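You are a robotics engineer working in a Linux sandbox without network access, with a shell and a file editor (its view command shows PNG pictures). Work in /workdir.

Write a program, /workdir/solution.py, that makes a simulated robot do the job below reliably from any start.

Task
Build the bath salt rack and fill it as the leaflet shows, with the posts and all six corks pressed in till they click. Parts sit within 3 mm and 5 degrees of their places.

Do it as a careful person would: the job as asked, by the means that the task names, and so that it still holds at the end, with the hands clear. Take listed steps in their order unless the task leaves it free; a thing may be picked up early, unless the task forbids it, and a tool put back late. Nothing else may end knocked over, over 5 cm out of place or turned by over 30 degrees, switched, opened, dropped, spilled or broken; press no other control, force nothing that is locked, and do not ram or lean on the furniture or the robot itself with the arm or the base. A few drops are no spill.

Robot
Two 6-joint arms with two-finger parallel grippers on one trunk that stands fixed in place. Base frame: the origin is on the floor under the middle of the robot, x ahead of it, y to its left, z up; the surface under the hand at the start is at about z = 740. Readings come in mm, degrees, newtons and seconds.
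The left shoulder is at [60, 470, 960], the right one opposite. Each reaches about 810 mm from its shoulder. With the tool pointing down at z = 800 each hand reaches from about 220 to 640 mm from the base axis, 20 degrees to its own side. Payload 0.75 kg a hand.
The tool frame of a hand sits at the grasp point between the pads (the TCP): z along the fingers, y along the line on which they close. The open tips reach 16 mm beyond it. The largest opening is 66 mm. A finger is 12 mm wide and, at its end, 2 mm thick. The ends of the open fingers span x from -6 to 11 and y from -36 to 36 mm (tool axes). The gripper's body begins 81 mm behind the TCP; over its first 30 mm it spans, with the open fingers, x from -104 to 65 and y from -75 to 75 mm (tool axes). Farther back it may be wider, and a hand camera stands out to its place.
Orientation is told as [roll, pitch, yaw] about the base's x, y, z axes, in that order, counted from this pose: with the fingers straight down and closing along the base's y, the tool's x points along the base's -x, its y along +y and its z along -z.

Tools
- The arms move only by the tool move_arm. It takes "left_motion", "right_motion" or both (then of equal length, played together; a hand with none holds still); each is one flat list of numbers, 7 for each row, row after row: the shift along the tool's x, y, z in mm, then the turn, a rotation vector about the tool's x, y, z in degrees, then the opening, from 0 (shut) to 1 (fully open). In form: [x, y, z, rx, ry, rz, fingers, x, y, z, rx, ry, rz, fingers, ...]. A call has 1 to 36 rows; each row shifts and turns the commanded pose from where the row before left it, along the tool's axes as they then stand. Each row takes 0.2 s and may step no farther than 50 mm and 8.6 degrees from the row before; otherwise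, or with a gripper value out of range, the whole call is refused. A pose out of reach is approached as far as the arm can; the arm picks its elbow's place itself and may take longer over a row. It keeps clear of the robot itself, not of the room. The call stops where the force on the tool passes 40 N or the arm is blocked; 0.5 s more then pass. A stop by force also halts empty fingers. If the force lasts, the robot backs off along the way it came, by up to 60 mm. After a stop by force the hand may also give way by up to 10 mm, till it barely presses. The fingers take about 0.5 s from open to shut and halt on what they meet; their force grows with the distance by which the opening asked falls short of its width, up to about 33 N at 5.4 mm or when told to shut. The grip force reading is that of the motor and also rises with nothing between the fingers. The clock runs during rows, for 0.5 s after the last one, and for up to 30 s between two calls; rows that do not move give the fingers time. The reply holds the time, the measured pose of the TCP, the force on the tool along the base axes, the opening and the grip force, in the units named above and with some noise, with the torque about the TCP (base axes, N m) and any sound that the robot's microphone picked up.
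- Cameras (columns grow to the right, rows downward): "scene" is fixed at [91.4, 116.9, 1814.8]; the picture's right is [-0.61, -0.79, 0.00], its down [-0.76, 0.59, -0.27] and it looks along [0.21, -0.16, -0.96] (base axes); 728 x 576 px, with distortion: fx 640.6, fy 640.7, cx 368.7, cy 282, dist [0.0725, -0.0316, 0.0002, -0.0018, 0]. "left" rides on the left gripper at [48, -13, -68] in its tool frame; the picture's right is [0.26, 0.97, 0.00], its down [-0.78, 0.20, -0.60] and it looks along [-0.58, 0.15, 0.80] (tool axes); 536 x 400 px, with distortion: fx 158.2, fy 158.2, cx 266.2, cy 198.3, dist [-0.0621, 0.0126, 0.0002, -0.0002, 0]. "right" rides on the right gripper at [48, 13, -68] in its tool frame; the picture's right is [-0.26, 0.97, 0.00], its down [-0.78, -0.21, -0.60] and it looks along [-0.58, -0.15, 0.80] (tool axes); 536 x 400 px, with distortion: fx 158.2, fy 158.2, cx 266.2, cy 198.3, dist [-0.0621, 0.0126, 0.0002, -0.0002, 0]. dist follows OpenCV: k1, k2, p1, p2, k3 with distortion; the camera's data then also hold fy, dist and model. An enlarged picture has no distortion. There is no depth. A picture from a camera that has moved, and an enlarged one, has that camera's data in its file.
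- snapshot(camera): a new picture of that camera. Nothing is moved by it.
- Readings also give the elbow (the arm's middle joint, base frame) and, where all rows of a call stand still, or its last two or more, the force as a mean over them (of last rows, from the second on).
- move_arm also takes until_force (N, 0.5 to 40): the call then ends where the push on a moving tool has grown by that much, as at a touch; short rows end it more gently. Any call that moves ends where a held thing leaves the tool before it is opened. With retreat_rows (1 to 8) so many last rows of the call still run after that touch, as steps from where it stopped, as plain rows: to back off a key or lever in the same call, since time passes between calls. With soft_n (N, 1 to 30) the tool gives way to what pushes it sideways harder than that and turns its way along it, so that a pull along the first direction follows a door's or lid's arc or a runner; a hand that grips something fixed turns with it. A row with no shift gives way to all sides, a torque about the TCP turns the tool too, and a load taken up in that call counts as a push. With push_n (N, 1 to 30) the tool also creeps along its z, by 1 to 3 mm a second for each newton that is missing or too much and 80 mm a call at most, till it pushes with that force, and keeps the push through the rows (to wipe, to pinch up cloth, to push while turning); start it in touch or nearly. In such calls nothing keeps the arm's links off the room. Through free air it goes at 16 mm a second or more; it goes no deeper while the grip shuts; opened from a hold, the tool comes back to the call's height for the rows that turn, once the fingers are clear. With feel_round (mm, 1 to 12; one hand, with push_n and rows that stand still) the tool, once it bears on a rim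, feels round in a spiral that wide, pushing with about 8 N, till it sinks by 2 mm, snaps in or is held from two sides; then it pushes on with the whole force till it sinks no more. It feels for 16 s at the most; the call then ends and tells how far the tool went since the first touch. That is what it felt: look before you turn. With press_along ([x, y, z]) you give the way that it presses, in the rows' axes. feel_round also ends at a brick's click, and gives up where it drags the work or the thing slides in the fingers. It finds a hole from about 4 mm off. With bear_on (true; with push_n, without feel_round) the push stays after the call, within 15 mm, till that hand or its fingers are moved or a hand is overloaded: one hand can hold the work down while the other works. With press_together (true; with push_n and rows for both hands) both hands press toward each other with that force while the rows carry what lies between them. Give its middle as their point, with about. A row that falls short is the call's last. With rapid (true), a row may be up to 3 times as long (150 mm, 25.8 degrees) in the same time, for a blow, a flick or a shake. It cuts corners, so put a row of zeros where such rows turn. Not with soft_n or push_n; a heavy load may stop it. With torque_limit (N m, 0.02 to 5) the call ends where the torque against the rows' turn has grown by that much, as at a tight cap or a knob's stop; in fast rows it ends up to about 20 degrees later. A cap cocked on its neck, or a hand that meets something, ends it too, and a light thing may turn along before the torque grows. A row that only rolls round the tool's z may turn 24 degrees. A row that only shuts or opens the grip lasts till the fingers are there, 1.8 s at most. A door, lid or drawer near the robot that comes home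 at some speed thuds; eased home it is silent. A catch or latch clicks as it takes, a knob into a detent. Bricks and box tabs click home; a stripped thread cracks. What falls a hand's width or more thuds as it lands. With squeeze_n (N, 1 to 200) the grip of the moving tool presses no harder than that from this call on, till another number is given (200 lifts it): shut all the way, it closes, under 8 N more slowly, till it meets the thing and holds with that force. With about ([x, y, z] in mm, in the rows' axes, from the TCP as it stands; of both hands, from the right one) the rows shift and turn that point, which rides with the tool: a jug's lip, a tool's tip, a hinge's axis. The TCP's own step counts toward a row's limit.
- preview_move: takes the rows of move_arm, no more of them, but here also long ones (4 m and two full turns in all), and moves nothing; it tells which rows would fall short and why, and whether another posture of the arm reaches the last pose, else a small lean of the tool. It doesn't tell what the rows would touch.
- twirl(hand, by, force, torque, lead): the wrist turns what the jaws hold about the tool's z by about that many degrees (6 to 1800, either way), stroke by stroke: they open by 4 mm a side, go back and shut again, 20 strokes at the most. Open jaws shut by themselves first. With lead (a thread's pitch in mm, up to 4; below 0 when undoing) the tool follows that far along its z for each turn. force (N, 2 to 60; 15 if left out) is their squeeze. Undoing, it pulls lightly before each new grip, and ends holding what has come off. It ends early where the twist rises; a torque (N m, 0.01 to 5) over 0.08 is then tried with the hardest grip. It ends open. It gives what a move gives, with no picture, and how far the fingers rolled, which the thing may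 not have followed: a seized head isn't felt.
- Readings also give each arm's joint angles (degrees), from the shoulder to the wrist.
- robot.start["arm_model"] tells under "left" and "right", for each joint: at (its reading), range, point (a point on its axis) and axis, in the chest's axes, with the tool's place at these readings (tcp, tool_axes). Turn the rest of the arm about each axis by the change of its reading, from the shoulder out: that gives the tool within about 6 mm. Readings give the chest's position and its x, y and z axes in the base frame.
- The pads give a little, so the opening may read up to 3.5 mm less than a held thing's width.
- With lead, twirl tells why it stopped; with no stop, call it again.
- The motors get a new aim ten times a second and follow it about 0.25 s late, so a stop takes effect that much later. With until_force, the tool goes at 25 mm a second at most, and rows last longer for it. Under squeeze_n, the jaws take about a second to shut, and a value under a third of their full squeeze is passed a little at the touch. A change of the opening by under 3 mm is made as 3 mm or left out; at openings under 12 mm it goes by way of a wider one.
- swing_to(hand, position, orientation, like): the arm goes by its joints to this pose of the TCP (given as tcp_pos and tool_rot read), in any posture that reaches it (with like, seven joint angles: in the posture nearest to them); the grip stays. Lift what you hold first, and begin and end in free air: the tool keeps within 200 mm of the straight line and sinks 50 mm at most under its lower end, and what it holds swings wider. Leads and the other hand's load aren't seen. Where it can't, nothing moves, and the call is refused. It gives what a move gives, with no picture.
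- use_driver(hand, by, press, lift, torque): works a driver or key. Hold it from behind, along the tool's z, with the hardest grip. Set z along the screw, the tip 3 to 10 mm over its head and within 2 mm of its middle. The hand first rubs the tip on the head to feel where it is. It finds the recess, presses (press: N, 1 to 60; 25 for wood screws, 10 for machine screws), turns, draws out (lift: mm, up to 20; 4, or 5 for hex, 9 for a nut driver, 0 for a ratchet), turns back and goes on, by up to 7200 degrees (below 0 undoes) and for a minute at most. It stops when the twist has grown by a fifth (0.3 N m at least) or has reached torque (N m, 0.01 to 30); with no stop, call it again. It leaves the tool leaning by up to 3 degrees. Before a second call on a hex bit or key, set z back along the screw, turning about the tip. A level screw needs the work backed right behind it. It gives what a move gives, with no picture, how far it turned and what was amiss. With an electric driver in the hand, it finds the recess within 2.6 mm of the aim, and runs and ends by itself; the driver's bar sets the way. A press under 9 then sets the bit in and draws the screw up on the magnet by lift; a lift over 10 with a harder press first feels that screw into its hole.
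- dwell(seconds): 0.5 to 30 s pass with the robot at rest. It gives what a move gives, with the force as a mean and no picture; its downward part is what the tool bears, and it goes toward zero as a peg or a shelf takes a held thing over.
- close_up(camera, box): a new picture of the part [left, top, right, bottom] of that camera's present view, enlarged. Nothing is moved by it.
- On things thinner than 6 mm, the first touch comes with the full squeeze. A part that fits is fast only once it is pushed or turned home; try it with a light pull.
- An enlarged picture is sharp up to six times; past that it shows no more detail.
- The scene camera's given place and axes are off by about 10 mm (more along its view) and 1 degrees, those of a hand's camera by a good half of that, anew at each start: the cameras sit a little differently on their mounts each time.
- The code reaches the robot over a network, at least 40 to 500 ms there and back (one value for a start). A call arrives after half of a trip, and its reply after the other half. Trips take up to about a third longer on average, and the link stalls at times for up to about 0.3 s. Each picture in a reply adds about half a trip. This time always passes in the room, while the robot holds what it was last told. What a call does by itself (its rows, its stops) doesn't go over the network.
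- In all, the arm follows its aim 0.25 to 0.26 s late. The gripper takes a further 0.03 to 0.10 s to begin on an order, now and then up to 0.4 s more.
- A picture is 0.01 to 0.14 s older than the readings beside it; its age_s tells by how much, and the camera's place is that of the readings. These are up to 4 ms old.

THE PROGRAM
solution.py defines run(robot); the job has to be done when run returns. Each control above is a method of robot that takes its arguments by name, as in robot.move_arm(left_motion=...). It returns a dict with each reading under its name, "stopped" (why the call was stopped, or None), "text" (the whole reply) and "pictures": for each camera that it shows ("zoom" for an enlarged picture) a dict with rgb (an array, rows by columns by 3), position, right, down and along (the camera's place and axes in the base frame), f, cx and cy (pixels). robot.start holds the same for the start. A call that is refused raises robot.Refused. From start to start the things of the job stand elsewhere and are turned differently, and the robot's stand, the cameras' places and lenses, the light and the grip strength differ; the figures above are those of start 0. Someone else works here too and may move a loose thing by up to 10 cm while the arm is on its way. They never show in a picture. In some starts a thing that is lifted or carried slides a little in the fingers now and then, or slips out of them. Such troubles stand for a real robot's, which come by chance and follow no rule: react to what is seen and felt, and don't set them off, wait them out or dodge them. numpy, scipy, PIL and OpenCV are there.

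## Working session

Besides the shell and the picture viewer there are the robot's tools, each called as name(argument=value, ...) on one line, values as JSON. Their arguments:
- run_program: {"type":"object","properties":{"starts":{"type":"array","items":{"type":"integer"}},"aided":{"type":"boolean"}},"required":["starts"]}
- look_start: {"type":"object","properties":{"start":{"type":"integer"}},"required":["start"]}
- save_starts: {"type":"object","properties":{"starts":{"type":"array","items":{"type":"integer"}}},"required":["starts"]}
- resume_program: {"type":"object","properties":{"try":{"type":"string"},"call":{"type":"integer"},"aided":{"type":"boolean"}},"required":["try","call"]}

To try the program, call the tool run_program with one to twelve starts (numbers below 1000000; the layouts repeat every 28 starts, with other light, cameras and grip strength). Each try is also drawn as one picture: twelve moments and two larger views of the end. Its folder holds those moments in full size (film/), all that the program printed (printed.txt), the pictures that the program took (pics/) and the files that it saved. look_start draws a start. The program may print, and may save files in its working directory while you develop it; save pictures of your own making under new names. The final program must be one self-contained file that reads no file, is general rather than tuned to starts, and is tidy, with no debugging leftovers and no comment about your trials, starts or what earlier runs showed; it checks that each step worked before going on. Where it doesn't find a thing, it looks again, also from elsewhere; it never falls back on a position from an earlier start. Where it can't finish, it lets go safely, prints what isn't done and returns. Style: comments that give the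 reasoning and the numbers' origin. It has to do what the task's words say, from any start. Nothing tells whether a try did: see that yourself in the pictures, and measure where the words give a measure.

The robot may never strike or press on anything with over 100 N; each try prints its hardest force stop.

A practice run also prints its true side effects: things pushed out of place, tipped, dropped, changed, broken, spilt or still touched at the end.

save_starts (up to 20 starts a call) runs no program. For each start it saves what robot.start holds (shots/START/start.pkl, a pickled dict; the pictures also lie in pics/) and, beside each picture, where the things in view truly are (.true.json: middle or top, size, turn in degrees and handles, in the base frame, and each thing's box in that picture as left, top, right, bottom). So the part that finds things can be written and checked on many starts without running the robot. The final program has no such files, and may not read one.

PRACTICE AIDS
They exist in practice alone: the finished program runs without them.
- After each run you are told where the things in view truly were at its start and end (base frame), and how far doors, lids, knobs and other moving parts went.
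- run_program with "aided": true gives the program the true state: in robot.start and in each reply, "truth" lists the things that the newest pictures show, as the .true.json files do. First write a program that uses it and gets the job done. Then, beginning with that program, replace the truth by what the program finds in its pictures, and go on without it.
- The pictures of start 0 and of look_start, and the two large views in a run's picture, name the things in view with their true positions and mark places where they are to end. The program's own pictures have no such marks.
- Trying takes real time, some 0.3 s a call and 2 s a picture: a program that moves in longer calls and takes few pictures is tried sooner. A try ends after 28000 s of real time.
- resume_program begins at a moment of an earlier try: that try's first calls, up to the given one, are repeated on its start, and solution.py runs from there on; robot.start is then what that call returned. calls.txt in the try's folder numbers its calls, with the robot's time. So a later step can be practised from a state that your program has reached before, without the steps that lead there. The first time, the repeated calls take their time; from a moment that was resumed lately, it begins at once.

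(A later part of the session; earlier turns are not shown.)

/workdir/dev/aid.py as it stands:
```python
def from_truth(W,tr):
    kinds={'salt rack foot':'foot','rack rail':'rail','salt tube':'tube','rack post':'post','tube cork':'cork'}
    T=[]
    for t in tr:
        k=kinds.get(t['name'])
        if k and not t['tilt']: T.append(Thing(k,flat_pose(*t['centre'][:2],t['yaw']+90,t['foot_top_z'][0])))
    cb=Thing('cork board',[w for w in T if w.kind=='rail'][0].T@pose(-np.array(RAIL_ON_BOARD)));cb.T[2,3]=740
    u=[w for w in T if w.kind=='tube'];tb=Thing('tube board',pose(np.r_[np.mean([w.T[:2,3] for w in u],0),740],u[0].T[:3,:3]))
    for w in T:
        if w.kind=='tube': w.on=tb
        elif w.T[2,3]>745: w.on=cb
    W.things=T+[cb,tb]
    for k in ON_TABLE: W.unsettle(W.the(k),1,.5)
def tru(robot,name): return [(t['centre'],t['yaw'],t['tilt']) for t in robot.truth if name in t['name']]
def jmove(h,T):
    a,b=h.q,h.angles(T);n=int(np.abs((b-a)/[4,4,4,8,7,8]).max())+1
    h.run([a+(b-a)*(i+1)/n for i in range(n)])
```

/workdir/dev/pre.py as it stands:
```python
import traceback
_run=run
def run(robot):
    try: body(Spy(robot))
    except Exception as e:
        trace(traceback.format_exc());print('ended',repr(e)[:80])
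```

```bash
cd /workdir && ls && wc -l src/* && cat mk.sh && cat src/70_handling*
```

```text
L
__pycache__
dev
ed.py
exp
log.txt
mk.sh
pics
runs
shots
solution.py
src
start0
    95 src/10_geom.py
   202 src/20_shapes.py
   207 src/30_vision.py
   226 src/35_search.py
    55 src/40_kin.py
    61 src/45_gripper.py
   271 src/50_hand.py
   249 src/60_world.py
   241 src/65_survey.py
   407 src/70_handling.py
   306 src/80_job.py
  2320 total
#!/bin/bash
# mk.sh EXPERIMENT : library + debugging + experiment -> solution.py
cat src/[1-8]*.py dev/debug.py dev/aid.py dev/pre.py exp/$1.py > solution.py; python3 -m py_compile solution.py
# ----------------------------------------------------------------------------------------------
# Taking things and putting them in.
# ----------------------------------------------------------------------------------------------
PAD = np.array([PAD_X, 0, 8.0])                 # the point between the pads that a thing's axis goes through
ROOM = 6.0                                      # between each open finger and the thing
LIFT = {'post': 35, 'tube': 50, 'cork': 35, 'rail': 35}         # takes it well clear of its holder
# Where to try for a hole, round by round, in mm away from the shoulder and to the left of that.
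PECKS = [[(0, 0), (0, 1.5), (0, -1.5)], [(0, 0), (1.5, 0), (-1.5, 0)], [(0.5, 2.5), (0.5, -2.5), (-2.8, 0), (2.8, 0)]]
# For a flat end: how far beyond the hole's middle it is aimed, and the force (N) that it is rocked with.
FLAT_ENDS = {'post': (1.5, 1.5), 'cork': (2.8, 2.2)}
ROCKING = (0.5, 1, 1, 0, -1, -1, 0, 1, 1, 0, -1, -1, 0, 0)


def spun(kind, step=15):
    """The turns about its own axis that leave a thing as it is."""
    return [pose(R=turn(angle * Z)) for angle in range(0, 360, 180 if kind == 'rail' else step)]


def grips_for(kind, any_way=False):
    """Ways to hold a thing, the best first: cost, width, and the tool's pose in the thing's frame.

    A lean of 20 degrees from its axis shows the thing best.  More is needed to reach far or to take
    what lies on its side, and a negative lean has the camera on top.
    """
    grips = []
    for lean in range(-170, 181, 10) if any_way else range(-75, 80, 5):
        cost = 0 if any_way else abs(lean - 20) / 20 if lean >= 0 else 1.5 - lean / 25
        if kind == 'cork':
            # The pads cover the head; drawn back by 3.5 mm they still hold, and keep off what it lies on.
            T = tool_pose((17.5 + 4.5 * np.cos(np.radians(lean))) * Z, 0, lean) @ pose(-PAD)
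            grips += [(cost + back / 7, 2 * CORK_R, T @ pose(-back * Z)) for back in (0, 3.5)[:1 + (abs(lean) > 35)]]
        else:
            # Where there is room a tube is held low, so that it may slide a good way without falling.
            width, heights, spin = {'post': (2 * POST_R, [46, 57], 0), 'tube': (2 * TUBE_R, [90, 96, 101], 0),
                                    'rail': (RAIL_SIZE[0], [9], 90)}[kind]
            grips += [(cost + 0.7 * i, width, tool_pose(height * Z, spin, lean) @ pose(-PAD)) for i, height in enumerate(heights)]
    if any_way and kind == 'cork':              # end to end, for one that lies along a wall
        grips += [(1.5, CORK_LENGTH, tool_pose(12 * Z, 0, 90) @ pose(R=turn(roll * Z)) @ pose(-PAD - 2 * Z))
                  for roll in (90, -90)]
    return sorted(grips, key=lambda grip: grip[0])


class Worker:
    def __init__(self, world):
        self.world = world
        self.attempt, self.failures = None, []      # tool poses: the one being tried, and those that went wrong

    # ---- choosing a grip

    def note_failure(self):
        """Makes the next try at the same spot come from another side, if there is one."""
        if self.attempt is not None:
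            self.failures.append(self.attempt)
        self.attempt = None

    def easiest(self, hand, poses, width, rise, thing):
        """Of some tool poses, the one that is easiest to come straight down to, and its cost."""
        poses = [T for T in poses if T[2, 2] < -0.2]
        costs = [hand.awkwardness(T) + max(0, angle_between(T[:3, 2], -Z) - 35) / 40
                 + sum(1.5 for old in self.failures if norm(difference(T, old)) < 22) for T in poses]
        best = np.inf, None
        for i in np.argsort(costs):
            if costs[i] >= best[0]:
                break
            cost, gap = max(costs[i], hand.awkwardness(shifted(poses[i], rise * Z))), 40.0
            # Brushing what lies right under the tips does no harm, so the lowest test is 3 mm up.
            for up in np.r_[3, 10, np.arange(20, rise + 1, 15)]:
                if gap >= 1.5 and cost < best[0]:
                    gap = min(gap, self.world.clearance(hand, shifted(poses[i], up * Z), width, [thing]) - 0.1 * min(up - 3, 40))
            cost += max(0, 8 - gap) ** 2 / 7
            if gap >= 1.5 and cost < best[0]:
                best = cost, poses[i]
        return best

    def plan(self, hand, thing, seats, any_way=False):
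        """The easiest way to move a thing to one of the seats: cost, width, the tool's pose to take it, seat."""
        best, turns = (np.inf, None, None, None), spun(thing.kind)
        for cost, width, grip in grips_for(thing.kind, any_way):
            if cost >= best[0]:
                break
            more, start = self.easiest(hand, [thing.T @ R @ grip for R in turns], width + 2 * ROOM, LIFT[thing.kind] + 15, thing)
            for seat in seats:
                if cost + more + seat.cost < best[0]:
                    last, _ = self.easiest(hand, [seat.T @ R @ grip for R in turns], width + 8, seat.hover, thing)
                    best = min(best, (cost + more + seat.cost + last, width, start, seat), key=lambda way: way[0])
        trace('plan', thing.name, hand.side, float(best[0]), *([angle_between(-best[2][:3, 2], thing.axis), angle_between(-best[2][:3, 2], Z), heading(best[2][:3, 2]), hand.angles(best[2])] if best[2] is not None else []))
        return best

    # ---- taking

    def check_place(self, hand, thing):
        """Looks whether a thing is where it is thought to be, and measures it there."""
        pictures = self.world.look(hand, thing.on, around(thing, 40))
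        tipped = thing.kind == 'cork' and thing.axis[2] < 0.998
        spread = [1.5, 1.5, 0.7, 3, 3, 4] if tipped else [1.5, 1.5, 0.3, 0.5, 0.5, 1.0]
        if not self.world.refine(pictures, thing, spread, axes=np.eye(3)):
            raise Lost(thing)

    def take(self, hand, thing, width, T, lift):
        """Grips a thing with the tool at T, or where the thing turns out to need it, and lifts it."""
        grip = inverse(T) @ thing.T
        pad = apply(inverse(grip), PAD)

        def aim():
            # A round thing's fit may spin it about its axis, which the hand must not follow.
            R = thing.T[:3, :3] @ grip[:3, :3].T if thing.kind == 'rail' else turn_between(T[:3, :3] @ grip[:3, 2], thing.axis) @ T[:3, :3]
            return pose(thing.T[:3, 3] - R @ grip[:3, 3], R)

        hand.opening, self.attempt = width + 2 * ROOM, T
        self.world.travel(hand, shifted(T, (lift + 10) * Z))
        self.check_place(hand, thing)
        hand.settle(shifted(aim(), 18 * Z), PAD, 2.5)
        # The pads give by 1 to 2 mm.  A cork that shows its full width was tipped and is wedged aslant.
        for most in (width - 0.9 if thing.kind == 'cork' else width + 1.5, width + 1.5):
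            hand.settle(aim(), PAD)
            self.check_place(hand, thing)
            trace('  off by', apply(inverse(hand.T) @ aim(), PAD) - PAD)
            if norm(apply(aim(), PAD) - apply(hand.T, PAD)) > 2.5:
                hand.settle(aim(), PAD)
            hand.open_to(0)
            trace('  width', hand.width)
            if width - 4 < hand.width < most:
                break
            hand.open_to(width + 2 * ROOM)
        else:
            raise Lost(thing)
        hand.held, hand.grip, hand.span, hand.target = thing, inverse(hand.T) @ thing.T, width, None
        if thing.on.kind != 'foot':
            hand.origin = Seat(thing.on, inverse(thing.on.T) @ thing.T, {'post': [POST_LOW], 'tube': [26]}.get(thing.kind, []))
        # The pads square the thing up and draw it into their middle.
        axis = hand.grip[:3, 2]
        square = Y * np.sign(axis[1]) if abs(grip[1, 2]) > 0.7 else axis * (1, 0, 1)
        hand.grip = turned_about(turn_between(axis, square), PAD) @ hand.grip
        hand.grip[1, 3] -= apply(hand.grip, pad)[1]
        self.world.unsettle(thing.on, 0.5, 0.2)
        thing.on = None
        hand.update()
        hand.rise(lift, 30)

    # ---- putting in

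    def watch(self, hand, seat, wide=False, touched=False):
        """Measures the seat, and the load in the fingers, which may have slid there, or swung if it was touched."""
        world, thing = self.world, hand.held
        pictures = world.look(hand, seat.base, np.r_[around(thing, 12), apply(seat.T, lattice([(-20, 20)] * 3, 40))], wide)
        record('watch', self, pictures, hand, seat, wide, touched)
        # It can slide along its axis, and swing about the line between the pads; a cork may also roll.
        along = thing.axis if abs(hand.grip[1, 2]) < 0.7 else hand.T[:3, 2]
        axes, pivot = np.c_[np.cross(hand.T[:3, 1], along), hand.T[:3, 1], along], apply(hand.T, PAD)
        spread = [1.0, 0.4, 1.5, 0.8, {'cork': 5.0, 'post': 2.0}.get(thing.kind, 1.0) * (1 + touched), 0.5]
        slides = (0, -3.5, 3.5, -7, 7) + ((10.5, 14, 17.5) if touched else (-10.5, -14, -17.5))
        turns = [(0, swing) for swing in (0, 6, -6, 12, -12, 20, -20)] + [(roll, 0) for roll in (6, -6, 12, -12) if thing.kind == 'cork']
        for some, least in ((turns[:1], 0.62), (turns, 0.4)):
            starts = [np.array([0, 0, slide, roll, swing, 0]) for roll, swing in some for slide in slides][1:]
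            if world.refine(pictures, thing, spread, pivot, axes, starts, least):
                break
        else:
            raise Trouble(f'the {thing.name} is not seen in the fingers')
        hand.grip = inverse(hand.T) @ thing.T
        if seat.tube:
            world.refine(pictures[-1:], seat.tube, [0.3, 0.3, 0.2, 0.7, 0.7, 0.01], seat.tube.at(0, 0, 20))
        trace('  at', self.offset(hand, seat), thing.axis * 57.3, 'grip', apply(inverse(hand.grip), PAD))

    @staticmethod
    def offset(hand, seat):
        return (hand.held.T - seat.T)[:3, 3]

    @staticmethod
    def over(hand, seat, like, up, aside=(0, 0, 0)):
        """The tool pose nearest to like that holds the load square, that far above its seat."""
        home = seat.T
        R = turn_between(like[:3, :3] @ hand.grip[:3, 2], home[:3, 2]) @ like[:3, :3]
        if hand.held.kind == 'rail':
            R = turn(wrap(heading(home[:, 0]) - heading(R @ hand.grip[:3, 0]), 180) * Z) @ R
        return pose(home[:3, 3] + up * Z + aside - R @ hand.grip[:3, 3], R)

    def approach(self, hand, seat):
        """Brings the load to just above its seat's first mouth.  Returns the tool's pose for the seat."""
        thing, tip = hand.held, hand.grip[:3, 3]
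        poses = [seat.T @ R @ inverse(hand.grip) for R in spun(thing.kind, 5)]
        like = self.easiest(hand, poses, hand.span + 6, seat.hover, thing)[1]
        if like is None:
            raise Stuck(f'the {thing.name} is held so that it does not reach its place')
        self.attempt = like
        if thing.kind == 'rail':
            # Right under the hand the rail would hide the foot.
            beside = [self.over(hand, seat, like, seat.hover + 5, x * seat.T[:3, 0]) for x in (-65, -45, 45, 65)]
            self.world.travel(hand, max(beside, key=lambda T: self.world.in_view(hand, T, seat.base) * (
                hand.awkwardness(T) < np.inf and self.world.clearance(hand, T, hand.span, load=True) > 10)))
            self.watch(hand, seat, wide=True)
            hand.glide(self.over(hand, seat, like, seat.hover - 5))
        else:
            self.world.travel(hand, self.over(hand, seat, like, seat.hover))
            self.watch(hand, seat, wide=True)
            hand.settle(self.over(hand, seat, like, seat.hover - 11), tip, 3.0)
            self.watch(hand, seat)
        return like

    def enter(self, hand, seat, like, mouth, pivot=None):
        """Pecks with the load's end round the hole, whose mouth is that far above the seat, till it drops in.

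        The arm can't be aimed better than to a millimetre or two, and the holes leave less than one.
        A flat end is leaned toward the arm, so that its low edge dips in and leads the rest.  Where it
        sticks on the rim it is rocked sideways by force: the waist is too soft to rub it over by position.
        A tube that is already through the rail swings about it, at the pivot's height.
        """
        kind, lean = hand.held.kind, 0
        out = unit((seat.T[:3, 3] - hand.link.shoulder) * (1, 1, 0))
        side, (beyond, sway) = np.cross(Z, out), FLAT_ENDS.get(kind, (0, 0))

        def at(up, aside, lean, twist=0.0):
            T = self.over(hand, seat, like, mouth + up, aside if pivot is None else 0 * X)
            if pivot is None:
                return turned_about(turn(twist * Z - lean * side), apply(T, hand.grip[:3, 3])) @ T
            return turned_about(turn_between(-Z, aside - (pivot - mouth) * Z), apply(seat.T, pivot * Z)) @ T

        def depth():
            return mouth - self.offset(hand, seat)[2]

        def note(tag):
            offset = self.offset(hand, seat)
            trace('  enter', kind, lean, round_, i, tag, offset @ out, offset @ side, -depth())

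        if sway:
            lean = next((angle for angle in (14, 11) for T in [at(-2, 0 * X, angle)]
                         if hand.awkwardness(T) < np.inf and self.world.clearance(hand, T, hand.span) > 2), 8)
        for round_, pecks in enumerate(PECKS):
            if round_:
                # The pecks may have moved the work or the load, so both are measured again.
                self.world.unsettle(seat.base, 1.0, 0.4)
                hand.glide(self.over(hand, seat, like, mouth + max(0, -depth()) + 7), 25, free=False)
                self.watch(hand, seat, touched=True)
            tip, drift = hand.grip[:3, 3], np.zeros(3)
            for i, (a, b) in enumerate(pecks):
                aside, twist = (a + beyond) * out + b * side, (kind == 'rail') * 0.6 * (0, 1, -1, 0)[i]
                hand.settle(at(4 + lean / 10, aside + drift, lean, twist), tip)
                hand.stroke([at(up, aside + drift, lean, twist) for up in (2, 0, -1.5, -2, -2)], tip, np.outer((0, 0, 2, 3, 3), -Z))
                note('peck')
                if depth() < -4:                # it is not held where it is thought to be
                    break
                drift += 0.4 * np.clip(aside - self.offset(hand, seat), -3, 3) * (1, 1, 0)
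                if lean and depth() < 3:
                    hand.stroke([at(-2, aside - 0.2 * k * out, lean) for k in range(len(ROCKING))], tip,
                                np.outer(ROCKING, sway * side) - 2 * Z)
                    note('rock')
                if lean and depth() > 1.8:
                    here, down = self.offset(hand, seat) * (1, 1, 0), max(3.5, depth()) + 1.5
                    hand.stroke([at(-down, here * (1 - share / 2), lean * (1 - share)) for share in np.r_[1:7, 6] / 6], tip, [-3 * Z] * 7)
                    note('right')
                # The arm gives by 1.5 mm more than it reads, and the load's length is known no better than that.
                if depth() > (4.8 if lean else 2.5) and norm(self.offset(hand, seat)[:2]) < 7:
                    return True
        return False

    def sink(self, hand, seat, like, to):
        """Lets the load down till it is that far above its seat."""
        hand.glide(self.over(hand, seat, like, to), 20, free=False)
        trace('  sunk', self.offset(hand, seat), hand.force)

    def press(self, hand, T, point, most):
        """Bears down with a point of the tool, harder and harder, till a click or till it has sunk that far."""
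        spot, lean = apply(T, point), np.zeros(3)
        for force in range(4, 35, 3):
            sunk = apply(hand.T, point) - spot
            if 'snap' in hand.heard or -sunk[2] > most:
                break
            lean -= 0.6 * sunk * (1, 1, 0) * (force > 4)
            hand.bear(shifted(T, sunk[2] * Z + lean), point, force)
            trace('  press', force, apply(hand.T, point) - spot, hand.force, hand.width)
        hand.relax()

    def put(self, hand, seat, press=False):
        """Puts the load in or on a seat, presses it till it clicks if asked, and lets go."""
        thing, hand.heard, hand.target = hand.held, '', seat
        like = self.approach(hand, seat)
        try:
            for i, mouth in enumerate(seat.mouths):
                if i:
                    self.sink(hand, seat, like, mouth + 5)
                if not self.enter(hand, seat, like, mouth, seat.mouths[0] - 5 if i else None):
                    raise Trouble(f'the {thing.name} does not find its hole')
            self.sink(hand, seat, like, min(2, self.offset(hand, seat)[2]) if press else 0)
            if press:
                self.press(hand, self.over(hand, seat, like, 0), hand.grip[:3, 3], 3)
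            elif self.offset(hand, seat)[2] > 0.5:
                hand.bear(self.over(hand, seat, like, 0), hand.grip[:3, 3], 2)
                hand.relax()
            # A post that missed its hole has slid up in the fingers, and would fall over if it were let go.
            if press and thing.kind == 'post' and 'snap' not in hand.heard:
                self.watch(hand, seat, touched=True)
                if self.offset(hand, seat)[2] > POST_LOW / 2:
                    raise Trouble('the post stands beside its hole')
        except Trouble:
            self.world.unsettle(seat.base, 2.0, 1.0)
            hand.rise(seat.hover - self.offset(hand, seat)[2], 30)
            raise
        hand.held, thing.T, thing.on, seat.part = None, seat.T, seat.base, thing
        seat.clicked = 'snap' in hand.heard
        self.world.unsettle(seat.base, 1.5, 0.6)
        hand.open_to(hand.span + 8)
        hand.rise(45)

    def set_down(self, hand, seat):
        """Lowers the load onto a flat seat without looking, and lets go."""
        poses = [seat.T @ R @ inverse(hand.grip) for R in spun(hand.held.kind, 5)]
        T = min(poses, key=lambda T: (hand.awkwardness(T), -hand.spare_reach(T)))
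        self.world.travel(hand, shifted(T, 50 * Z))
        hand.glide(T, 25, free=False)
        hand.bear(T, hand.grip[:3, 3], 2)
        hand.held = None
        hand.open_to(hand.span + 8)
        hand.rise(60)

    # ---- making sure

    def stands_proud(self, hand, seat):
        """Measures a part in or on its seat from where the hand is, and returns by how much it is too high."""
        thing = seat.part
        thing.T, thing.on = seat.T, None
        try:
            pictures = self.world.look(hand, seat.base, around(thing, 30), wide=thing.kind == 'rail')
        finally:
            thing.T, thing.on = seat.T, seat.base
        spread = {'rail': [0.4, 0.4, 2.5, 2.5, 1.0, 0.2], 'cork': [0.8, 0.8, 2.5, 3.0, 3.0, 0.01]}.get(thing.kind, [0.6, 0.6, 2.5, 1.0, 1.0, 0.01])
        leans = [(0, 0)] + {'cork': [(10, 0), (-10, 0), (0, 10), (0, -10)], 'rail': [(3, 0), (-3, 0)]}.get(thing.kind, [])
        starts = [np.array([0, 0, up, *lean, 0]) for up in (4, 8, 11, 18)[:3 + (thing.kind == 'rail')] for lean in leans]
        if not self.world.refine(pictures, thing, spread, thing.at(0, 0, 0), starts=starts):
            if not seat.tube or mouth_is_open(pictures[-1], seat.tube):
                raise Lost(thing)
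            thing.T = shifted(seat.T, PLUG_LENGTH / 2 * Z)
        ends = [(0, y * (thing.kind == 'rail'), 0) for y in POST_Y]
        proud = float(np.max(apply(thing.T, ends)[:, 2] - apply(seat.T, ends)[:, 2]))
        trace('PROUD', thing.name, proud, seat.clicked, thing.axis * 57.3)
        return proud

    def press_top(self, hand, seat):
        """Presses a part home with the fingertips: on a cork's top, a post's shoulder or the rail's high end."""
        thing, hand.heard = seat.part, ''
        spots = {'cork': [(0, 0, CORK_LENGTH)], 'post': [(0, 0, POST_HIGH)], 'rail': [(0, y, RAIL_SIZE[2]) for y in (108, -108)]}
        spot = max(apply(thing.T, spots[thing.kind]), key=lambda point: point[2])
        tip, width = np.array([TIP_X[1], 0, TIP_Z]), (2 * PEG_R + 2 * ROOM) * (thing.kind == 'post')
        poses = [tool_pose(spot, azimuth, tilt) @ pose(-tip) for tilt in range(5, 65, 5) for azimuth in range(-90, 91, 15)]
        T = self.easiest(hand, poses, width, 30, thing)[1]
        if T is None:
            raise Trouble(f'the {thing.name} is out of reach')
        hand.opening = width
        self.world.travel(hand, shifted(T, 30 * Z))
        hand.settle(shifted(T, 4 * Z), tip)
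        hand.open_to(0)
        hand.glide(shifted(T, -Z), 15, free=False)
        self.press(hand, T, tip, 7 + (thing.T - seat.T)[2, 3] + 10 * (thing.kind == 'rail'))
        seat.clicked |= 'snap' in hand.heard
        self.world.unsettle(seat.base, 1.5, 0.6)
        if width:
            hand.open_to(width)
        hand.rise(45)
        hand.open_to(40)

    # ---- sliding the foot

    def slide(self, goal, make_way):
        """Pinches the wall between two recesses of the foot and draws it over the table to the goal."""
        world, foot, options = self.world, self.world.the('foot'), []
        for hand in world.hands:
            for y in np.convolve(TUBE_Y, (0.5, 0.5), 'valid'):
                for spin in (0, 180):
                    for lean in range(0, 45, 5):
                        # The tips' lower corners go 5.5 mm down into the recesses, which are 8 deep.
                        tips = (0, y, FOOT_SIZE[2] - 5.5 + 4.9 * np.sin(np.radians(lean)))
                        grip = tool_pose(tips, spin, lean) @ pose((-PAD_X, 0, -TIP_Z))
                        cost = max(hand.awkwardness(shifted(T @ grip, up * Z)) for T in (foot.T, goal) for up in (0, 40))
                        options.append((cost + abs(y) / 72 + abs(lean - 10) / 15, hand, grip))
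        for cost, hand, grip in sorted(options, key=lambda option: option[0]):
            if cost == np.inf:
                raise Trouble('the foot is out of reach')
            if min(world.clearance(hand, foot.T @ grip, 28, [foot]), world.clearance(hand, goal @ grip, 28, world.family(foot))) > 5:
                break
        make_way(hand)
        hand.opening, tips = 27, (PAD_X, 0, TIP_Z)
        world.travel(hand, shifted(foot.T @ grip, 45 * Z))
        for up in (12, 0):
            if not world.locate(hand, [hand.picture()], foot):
                raise Lost(foot)
            hand.settle(shifted(foot.T @ grip, up * Z), tips, 1.5)
        hand.open_to(0)
        trace('slide', hand.side, cost, hand.width)
        if 7 < hand.width < 14:
            grip, aim = inverse(foot.T) @ hand.T, goal
            hand.glide(aim @ grip, free=False)
            # The soft arm lags behind its aim by the foot's drag, so the aim is moved on by what is missing.
            for _ in range(4):
                miss = difference(goal, hand.T @ inverse(grip)) * (1, 1, 0, 0, 0, 1)
                trace('  miss', miss)
                if norm(miss[:2]) < 3 and abs(miss[5]) < 1.5:
                    break
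                aim = nudged(aim, 0.6 * miss)
                hand.tremble(hand.angles(aim @ grip))
            now = hand.T @ inverse(grip)
            world.put(foot, flat_pose(now[0, 3], now[1, 3], heading(now[:, 0])))
            hand.relax()
        hand.open_to(24)
        hand.rise(60)
        world.unsettle(foot, 3, 2)
        if not world.locate(hand, [hand.picture()], foot):
            raise Lost(foot)
```

```bash
cd /workdir && cat src/80_job*
```

```text
# ----------------------------------------------------------------------------------------------
# The job, step by step as on the leaflet.
# ----------------------------------------------------------------------------------------------
# Heights above the foot's underside at which the parts' lower ends rest.
POST_SEAT, RAIL_SEAT, TUBE_SEAT = 8.8, 75.0, 12.3
FOOT_OUTLINE = lattice([(-FOOT_SIZE[0] / 2, FOOT_SIZE[0] / 2), (-FOOT_SIZE[1] / 2, FOOT_SIZE[1] / 2), (5, 5)], 8)


class Job:
    def __init__(self, robot):
        self.world = World(robot)
        self.scout, self.worker = Scout(self.world), Worker(self.world)
        self.seats = {}                         # by the name of what belongs there
        self.foot_is_set = False

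    # ---- when something goes wrong

    def persist(self, step, *arguments):
        """Runs a step until it works, six times at the most, sorting out what went wrong in between."""
        trouble = None
        for _ in range(6):
            try:
                if trouble:
                    self.recover(trouble)
                return step(*arguments)
            except Trouble as error:
                trouble = error
                self.worker.note_failure()
                trace('TROUBLE', error)
                checkpoint(self, 'trouble')
        raise trouble

    def recover(self, trouble):
        world, lost = self.world, [trouble.thing] if isinstance(trouble, Lost) else []
        for hand in world.hands:
            if hand.held:
                hand.open_to(0)
                if abs(hand.width - hand.span) > 6:
                    lost += self.note_drop(hand)
            if world.clearance(hand, hand.T, hand.width) < 15 and not hand.held:
                hand.open_to(min(hand.width + 6, FULL_OPENING))
                hand.rise(50)
            if hand.held and isinstance(trouble, Stuck):
                self.put_away(hand)
        for thing in lost:
            self.find_again(thing)

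    def note_drop(self, hand):
        """What slips out right over its seat is looked for there first, else where it came from.  Returns it if so."""
        thing, seat, hand.held = hand.held, hand.target, None
        trace('DROPPED', thing.name)
        if seat in self.seats.values() and norm((thing.T - seat.T)[:2, 3]) < 8:
            thing.T, thing.on, seat.part = seat.T, seat.base, thing
            return []
        thing.T, thing.on = hand.origin.T, hand.origin.base
        return [thing]

    def find_again(self, thing):
        if thing.kind in ON_TABLE:
            self.foot_is_set &= thing.kind != 'foot'
            self.scout.find_big(thing.kind)
            return
        for seat in self.seats.values():
            if seat.part is thing:
                seat.part, seat.clicked = None, False
        if thing.kind == 'cork':
            thing.on = self.world.the('cork board')
            self.scout.find_corks()
        else:
            self.scout.find_big(thing.on.kind)

    def put_away(self, hand):
        """Puts a load back where it came from."""
        thing = hand.held
        self.worker.put(hand, hand.origin)
        thing.sure = thing.kind != 'cork'

    # ---- corks that lie badly

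    def make_sure_of(self, cork):
        if not cork.sure and not self.scout.examine(cork):
            raise Lost(cork)

    def lay_aside(self, cork):
        """Moves a cork to a free spot: upright if one grip can do that, else lying so that the next one can."""
        world, hand, board = self.world, self.world.right, self.world.the('cork board')
        spot = self.scout.free_spot()
        out = heading(apply(board.T, spot) - hand.link.shoulder) - heading(board.T[:, 0])
        seats = [Seat(board, pose(spot))]
        for swing in (0, 45, -45, 90, -90):     # of the plug's way from straight out
            R = turn((out + swing) * Z) @ turn(-90 * Y)
            seats.append(Seat(board, pose(spot + CORK_R * Z - 17.5 * R[:, 2], R), cost=3 + abs(swing) / 90))
        if cork.axis[2] < 0.95 and norm((cork.middle - apply(board.T, spot))[:2]) > 90:
            # Where there is no room to turn it, it is carried as it lies.
            R = board.T[:3, :3].T @ cork.T[:3, :3]
            seats.append(Seat(board, pose(spot - 17.5 * R[:, 2] * (1, 1, 0) - apply(pose(R=R), cork.shape.fixed[:, 0])[:, 2].min() * Z, R), cost=6))
        _, width, T, seat = self.worker.plan(hand, cork, seats, any_way=True)
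        if seat is None:
            return False
        self.worker.take(hand, cork, width, T, LIFT['cork'])
        hand.origin = seat
        self.put_away(hand)
        cork.sure = seat is seats[0]
        return True

    # ---- step 1: the foot

    def strain(self, T):
        """With the foot at T, the longest way that an arm has to reach: the right one to posts, the left to tubes.

        Posts are held lower, which costs 15 mm.  Past 700 mm the arm nears its end, and each mm counts thrice.
        """
        way = max(norm((apply(T, (0, y, 0)) - hand.link.shoulder)[:2]) + more
                  for hand, ys, more in ((self.world.right, POST_Y, 15), (self.world.left, TUBE_Y, 0)) for y in ys)
        return way + 2 * max(0, way - 700)

    def way_gaps(self, goal, things):
        """For each thing, its least gap to the foot at each of nine points on its straight way to the goal."""
        start = self.world.the('foot').T
        way = [apply(nudged(start, share * difference(goal, start)), FOOT_OUTLINE) for share in np.linspace(0, 1, 9)]
        return np.array([[thing.shape.distance(apply(inverse(thing.T), points + up * Z)).min() for points in way]
                         for thing in things for up in [8 * (thing.kind == 'cork')]]).reshape(-1, 9)

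    def place_for_foot(self):
        """Where both arms reach all of the rack best: square to the table's edge and a little way in from it.

        It stays where it is unless that saves 20 mm of reach, which is ample up to 650 mm.
        """
        world, foot = self.world, self.world.the('foot')
        boards = [world.the('cork board'), world.the('tube board')]
        edge = boards[0].T @ world.edge
        middle = np.mean(apply(inverse(edge), [board.middle for board in boards])[:, 1])
        yaw = heading(foot.T[:, 0]) - heading(edge[:, 0])

        def cost(goal):
            gaps = self.way_gaps(goal, boards)
            scrapes = np.maximum(0, np.minimum(gaps[:, 0] - 1, 6) - gaps.min(axis=1)).sum()
            skew = abs(wrap(heading(goal[:, 0]) - heading(edge[:, 0]), 180))
            gap, rim = gaps[:, -1].min(), world.on_table(apply(goal, FOOT_OUTLINE)).min()
            return (max(650, self.strain(goal)) + 0.6 * skew + 3 * max(0, 16 - gap) + 6 * max(0, 10 - gap)
                    + max(0, 15 - rim) + 15 * scrapes)

        goals = [edge @ pose((FOOT_SIZE[0] / 2 + x, middle + y, 0), turn((yaw - wrap(yaw, 180)) * Z))
                 for x in (8, 15, 35, 55) for y in sorted(range(-40, 41, 4), key=abs)]
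        goal = min(goals, key=cost)
        return goal if cost(goal) < cost(foot.T) - 20 else foot.T

    def set_foot(self):
        """Clears the corks out of the rack's way and draws the foot to where it is best built on."""
        world, foot, passed_over = self.world, self.world.the('foot'), []
        for _ in range(10):
            goal, corks = self.place_for_foot(), [cork for cork in self.scout.loose_corks() if cork not in passed_over]
            gaps = self.way_gaps(goal, corks)
            # Next to the finished rack there would be no room to lean the hand over a lying cork.
            crowding = [cork for cork, gap in zip(corks, gaps) if gap.min() < 8 or gap[-1] < (18 if cork.axis[2] > 0.95 else 90)]
            trace('FOOT', foot.T[:2, 3], heading(foot.T[:, 0]), goal[:2, 3], self.strain(foot.T), self.strain(goal), gaps.min(axis=1), gaps[:, -1], len(crowding))
            if not crowding and goal is foot.T:
                break
            if world.right.held:
                self.put_away(world.right)
            elif not crowding:
                self.worker.slide(goal, self.scout.make_way)
                if passed_over:
                    passed_over = []
                    self.scout.find_corks()
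            elif not crowding[0].sure:
                self.make_sure_of(crowding[0])
            elif not self.lay_aside(crowding[0]):
                passed_over.append(crowding[0])
        self.foot_is_set = True

    # ---- steps 2 to 6

    def plan_rack(self):
        foot = self.world.the('foot')
        for y, name in zip(POST_Y, ('left post', 'right post')):
            self.seats[name] = Seat(foot, pose((0, y, POST_SEAT)), [POST_LOW])
        self.seats['rail'] = Seat(foot, pose((0, 0, RAIL_SEAT)), [POST_LENGTH - POST_HIGH])
        for y, colour in zip(TUBE_Y, HUES):
            tube = next(thing for thing in self.world.things if thing.name == colour + ' tube')
            self.seats[tube.name] = Seat(foot, pose((0, y, TUBE_SEAT)), [RAIL_SEAT + RAIL_SIZE[2] - TUBE_SEAT, FOOT_SIZE[2] - TUBE_SEAT])
            self.seats['cork of the ' + tube.name] = Seat(foot, None, [PLUG_LENGTH], tube)

    def fetch(self, hand, name):
        """Takes the part for a seat; of several alike, the easiest."""
        world, seat = self.world, self.seats[name]
        if seat.tube:
            return self.fetch_cork(hand, seat)
        parts = [thing for thing in world.things if thing.name in (name, name.split()[-1]) and thing.on is not seat.base]
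        for part in sorted(parts, key=lambda thing: thing.T[0, 3]):
            _, width, T, found = self.worker.plan(hand, part, [seat])
            if found:
                self.scout.make_way(hand)
                return self.worker.take(hand, part, width, T, LIFT[part.kind])
        raise Trouble(f'there is no way to take the {name}')

    def fetch_cork(self, hand, seat):
        """Lying corks go first, since the far tubes need the hand to lean as much as they do."""
        if not self.scout.loose_corks():
            self.scout.find_corks()
        for turned in range(3):
            corks = sorted(self.scout.loose_corks(), key=lambda cork: (cork.axis[2] > 0.9, -cork.T[1, 3]))
            for cork in corks:
                self.make_sure_of(cork)
                cost, width, T, _ = self.worker.plan(hand, cork, [seat])
                if cost < 7 + 2 * turned:
                    self.scout.make_way(hand)
                    return self.worker.take(hand, cork, width, T, LIFT['cork'])
            if not any(self.lay_aside(cork) for cork in corks):
                break
        raise Trouble('there is no cork to be had')

    def install(self, name):
        """Brings one part into its seat from whatever state it is in, and sees that it is home."""
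        seat = self.seats[name]
        hand = self.world.left if name.endswith('tube') and not seat.tube else self.world.right
        clicks = bool(seat.tube) or name.endswith('post')
        if not self.foot_is_set and self.seats['rail'].part is None:
            self.set_foot()
        if seat.part is None:
            if not hand.held:
                self.fetch(hand, name)
            self.scout.make_way(hand)
            self.worker.put(hand, seat, clicks)
        else:
            self.scout.face(hand, seat.part.middle, 200, -30 * hand.sign, 35)
        for presses in range(4):
            proud = 0 if seat.clicked else self.worker.stands_proud(hand, seat)
            # A cork may be just 1 mm short of its click, which a picture can't tell.  So without a click
            # a part counts as home only after it has twice borne the hardest push.
            if seat.clicked or (proud < 0.8 and presses > 1 if clicks else proud < 2.5):
                seat.part.T, seat.done = seat.T, True
                return
            if seat.part.kind == 'tube' or proud > seat.mouths[0] - 2:
                self.take_back(hand, seat)
                break
            if presses < 3:
                self.worker.press_top(hand, seat)
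        raise Trouble(f'the {name} is not home')

    def take_back(self, hand, seat):
        """Takes a part up again that stands beside or on its hole, where pressing would be of no use."""
        _, width, T, found = self.worker.plan(hand, seat.part, [seat])
        if found:
            self.worker.take(hand, seat.part, width, T, seat.hover - (seat.part.T - seat.T)[2, 3])
            seat.part = None

    def build(self):
        world, scout = self.world, self.scout
        self.persist(scout.prepare)
        self.persist(lambda: scout.name_tubes(scout.find_big('tube board')))
        self.persist(scout.find_big, 'cork board')
        self.persist(scout.find_big, 'foot')
        self.persist(scout.compare_arms)
        self.persist(scout.find_edge)
        self.persist(scout.find_corks)
        self.plan_rack()
        checkpoint(self, 'surveyed')
        self.assemble()

    def assemble(self):
        world, scout = self.world, self.scout
        if not self.foot_is_set:
            self.persist(self.set_foot)
        tubes = [colour + ' tube' for colour in HUES]
        corks = ['cork of the ' + tube for tube in tubes]
        # Within a step the far end comes first, so that the hand never works across what is in.
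        for names, hand in ((['left post', 'right post'], world.right), (['rail'], world.right),
                            (tubes[:3], world.left), (tubes[3:], world.left), (corks, world.right)):
            if names is corks and not any(self.seats[name].part for name in corks) and not hand.held:
                self.persist(scout.find_corks)  # taking the rail may have set one rolling
            for name in sorted(names, key=lambda name: hand.sign * self.seats[name].T[1, 3]):
                if not self.seats[name].done:
                    checkpoint(self, name)
                    self.persist(self.install, name)
                    trace('DONE', name)

    def let_go(self, hand):
        """Frees a hand of its load, which goes back where it came from or else onto that board's bare plate."""
        for _ in range(2):
            try:
                return self.put_away(hand) if hand.held else None
            except Trouble as trouble:
                print(f'While putting a part back: {trouble}.')
        if hand.held:
            board = self.world.the('tube board' if hand.held.kind == 'tube' else 'cork board')
            self.worker.set_down(hand, Seat(board, pose({'tube': (0, 40, PLATE), 'rail': RAIL_ON_BOARD}.get(hand.held.kind, (27, -110, PLATE)))))

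    def finish(self):
        for hand in self.world.hands:
            try:
                self.let_go(hand)
                self.scout.park(hand)
            except Trouble as trouble:
                print(f'While clearing the hands: {trouble}.')
        missing = [name for name, seat in self.seats.items() if not seat.done]
        print('Not done: ' + (', '.join(missing) or 'the whole rack') if missing or not self.seats else 'The rack is built and filled.')


def run(robot):
    job = Job(robot)
    try:
        job.build()
    except Trouble as trouble:
        print(f'Stopped: {trouble}.')
    job.finish()
```

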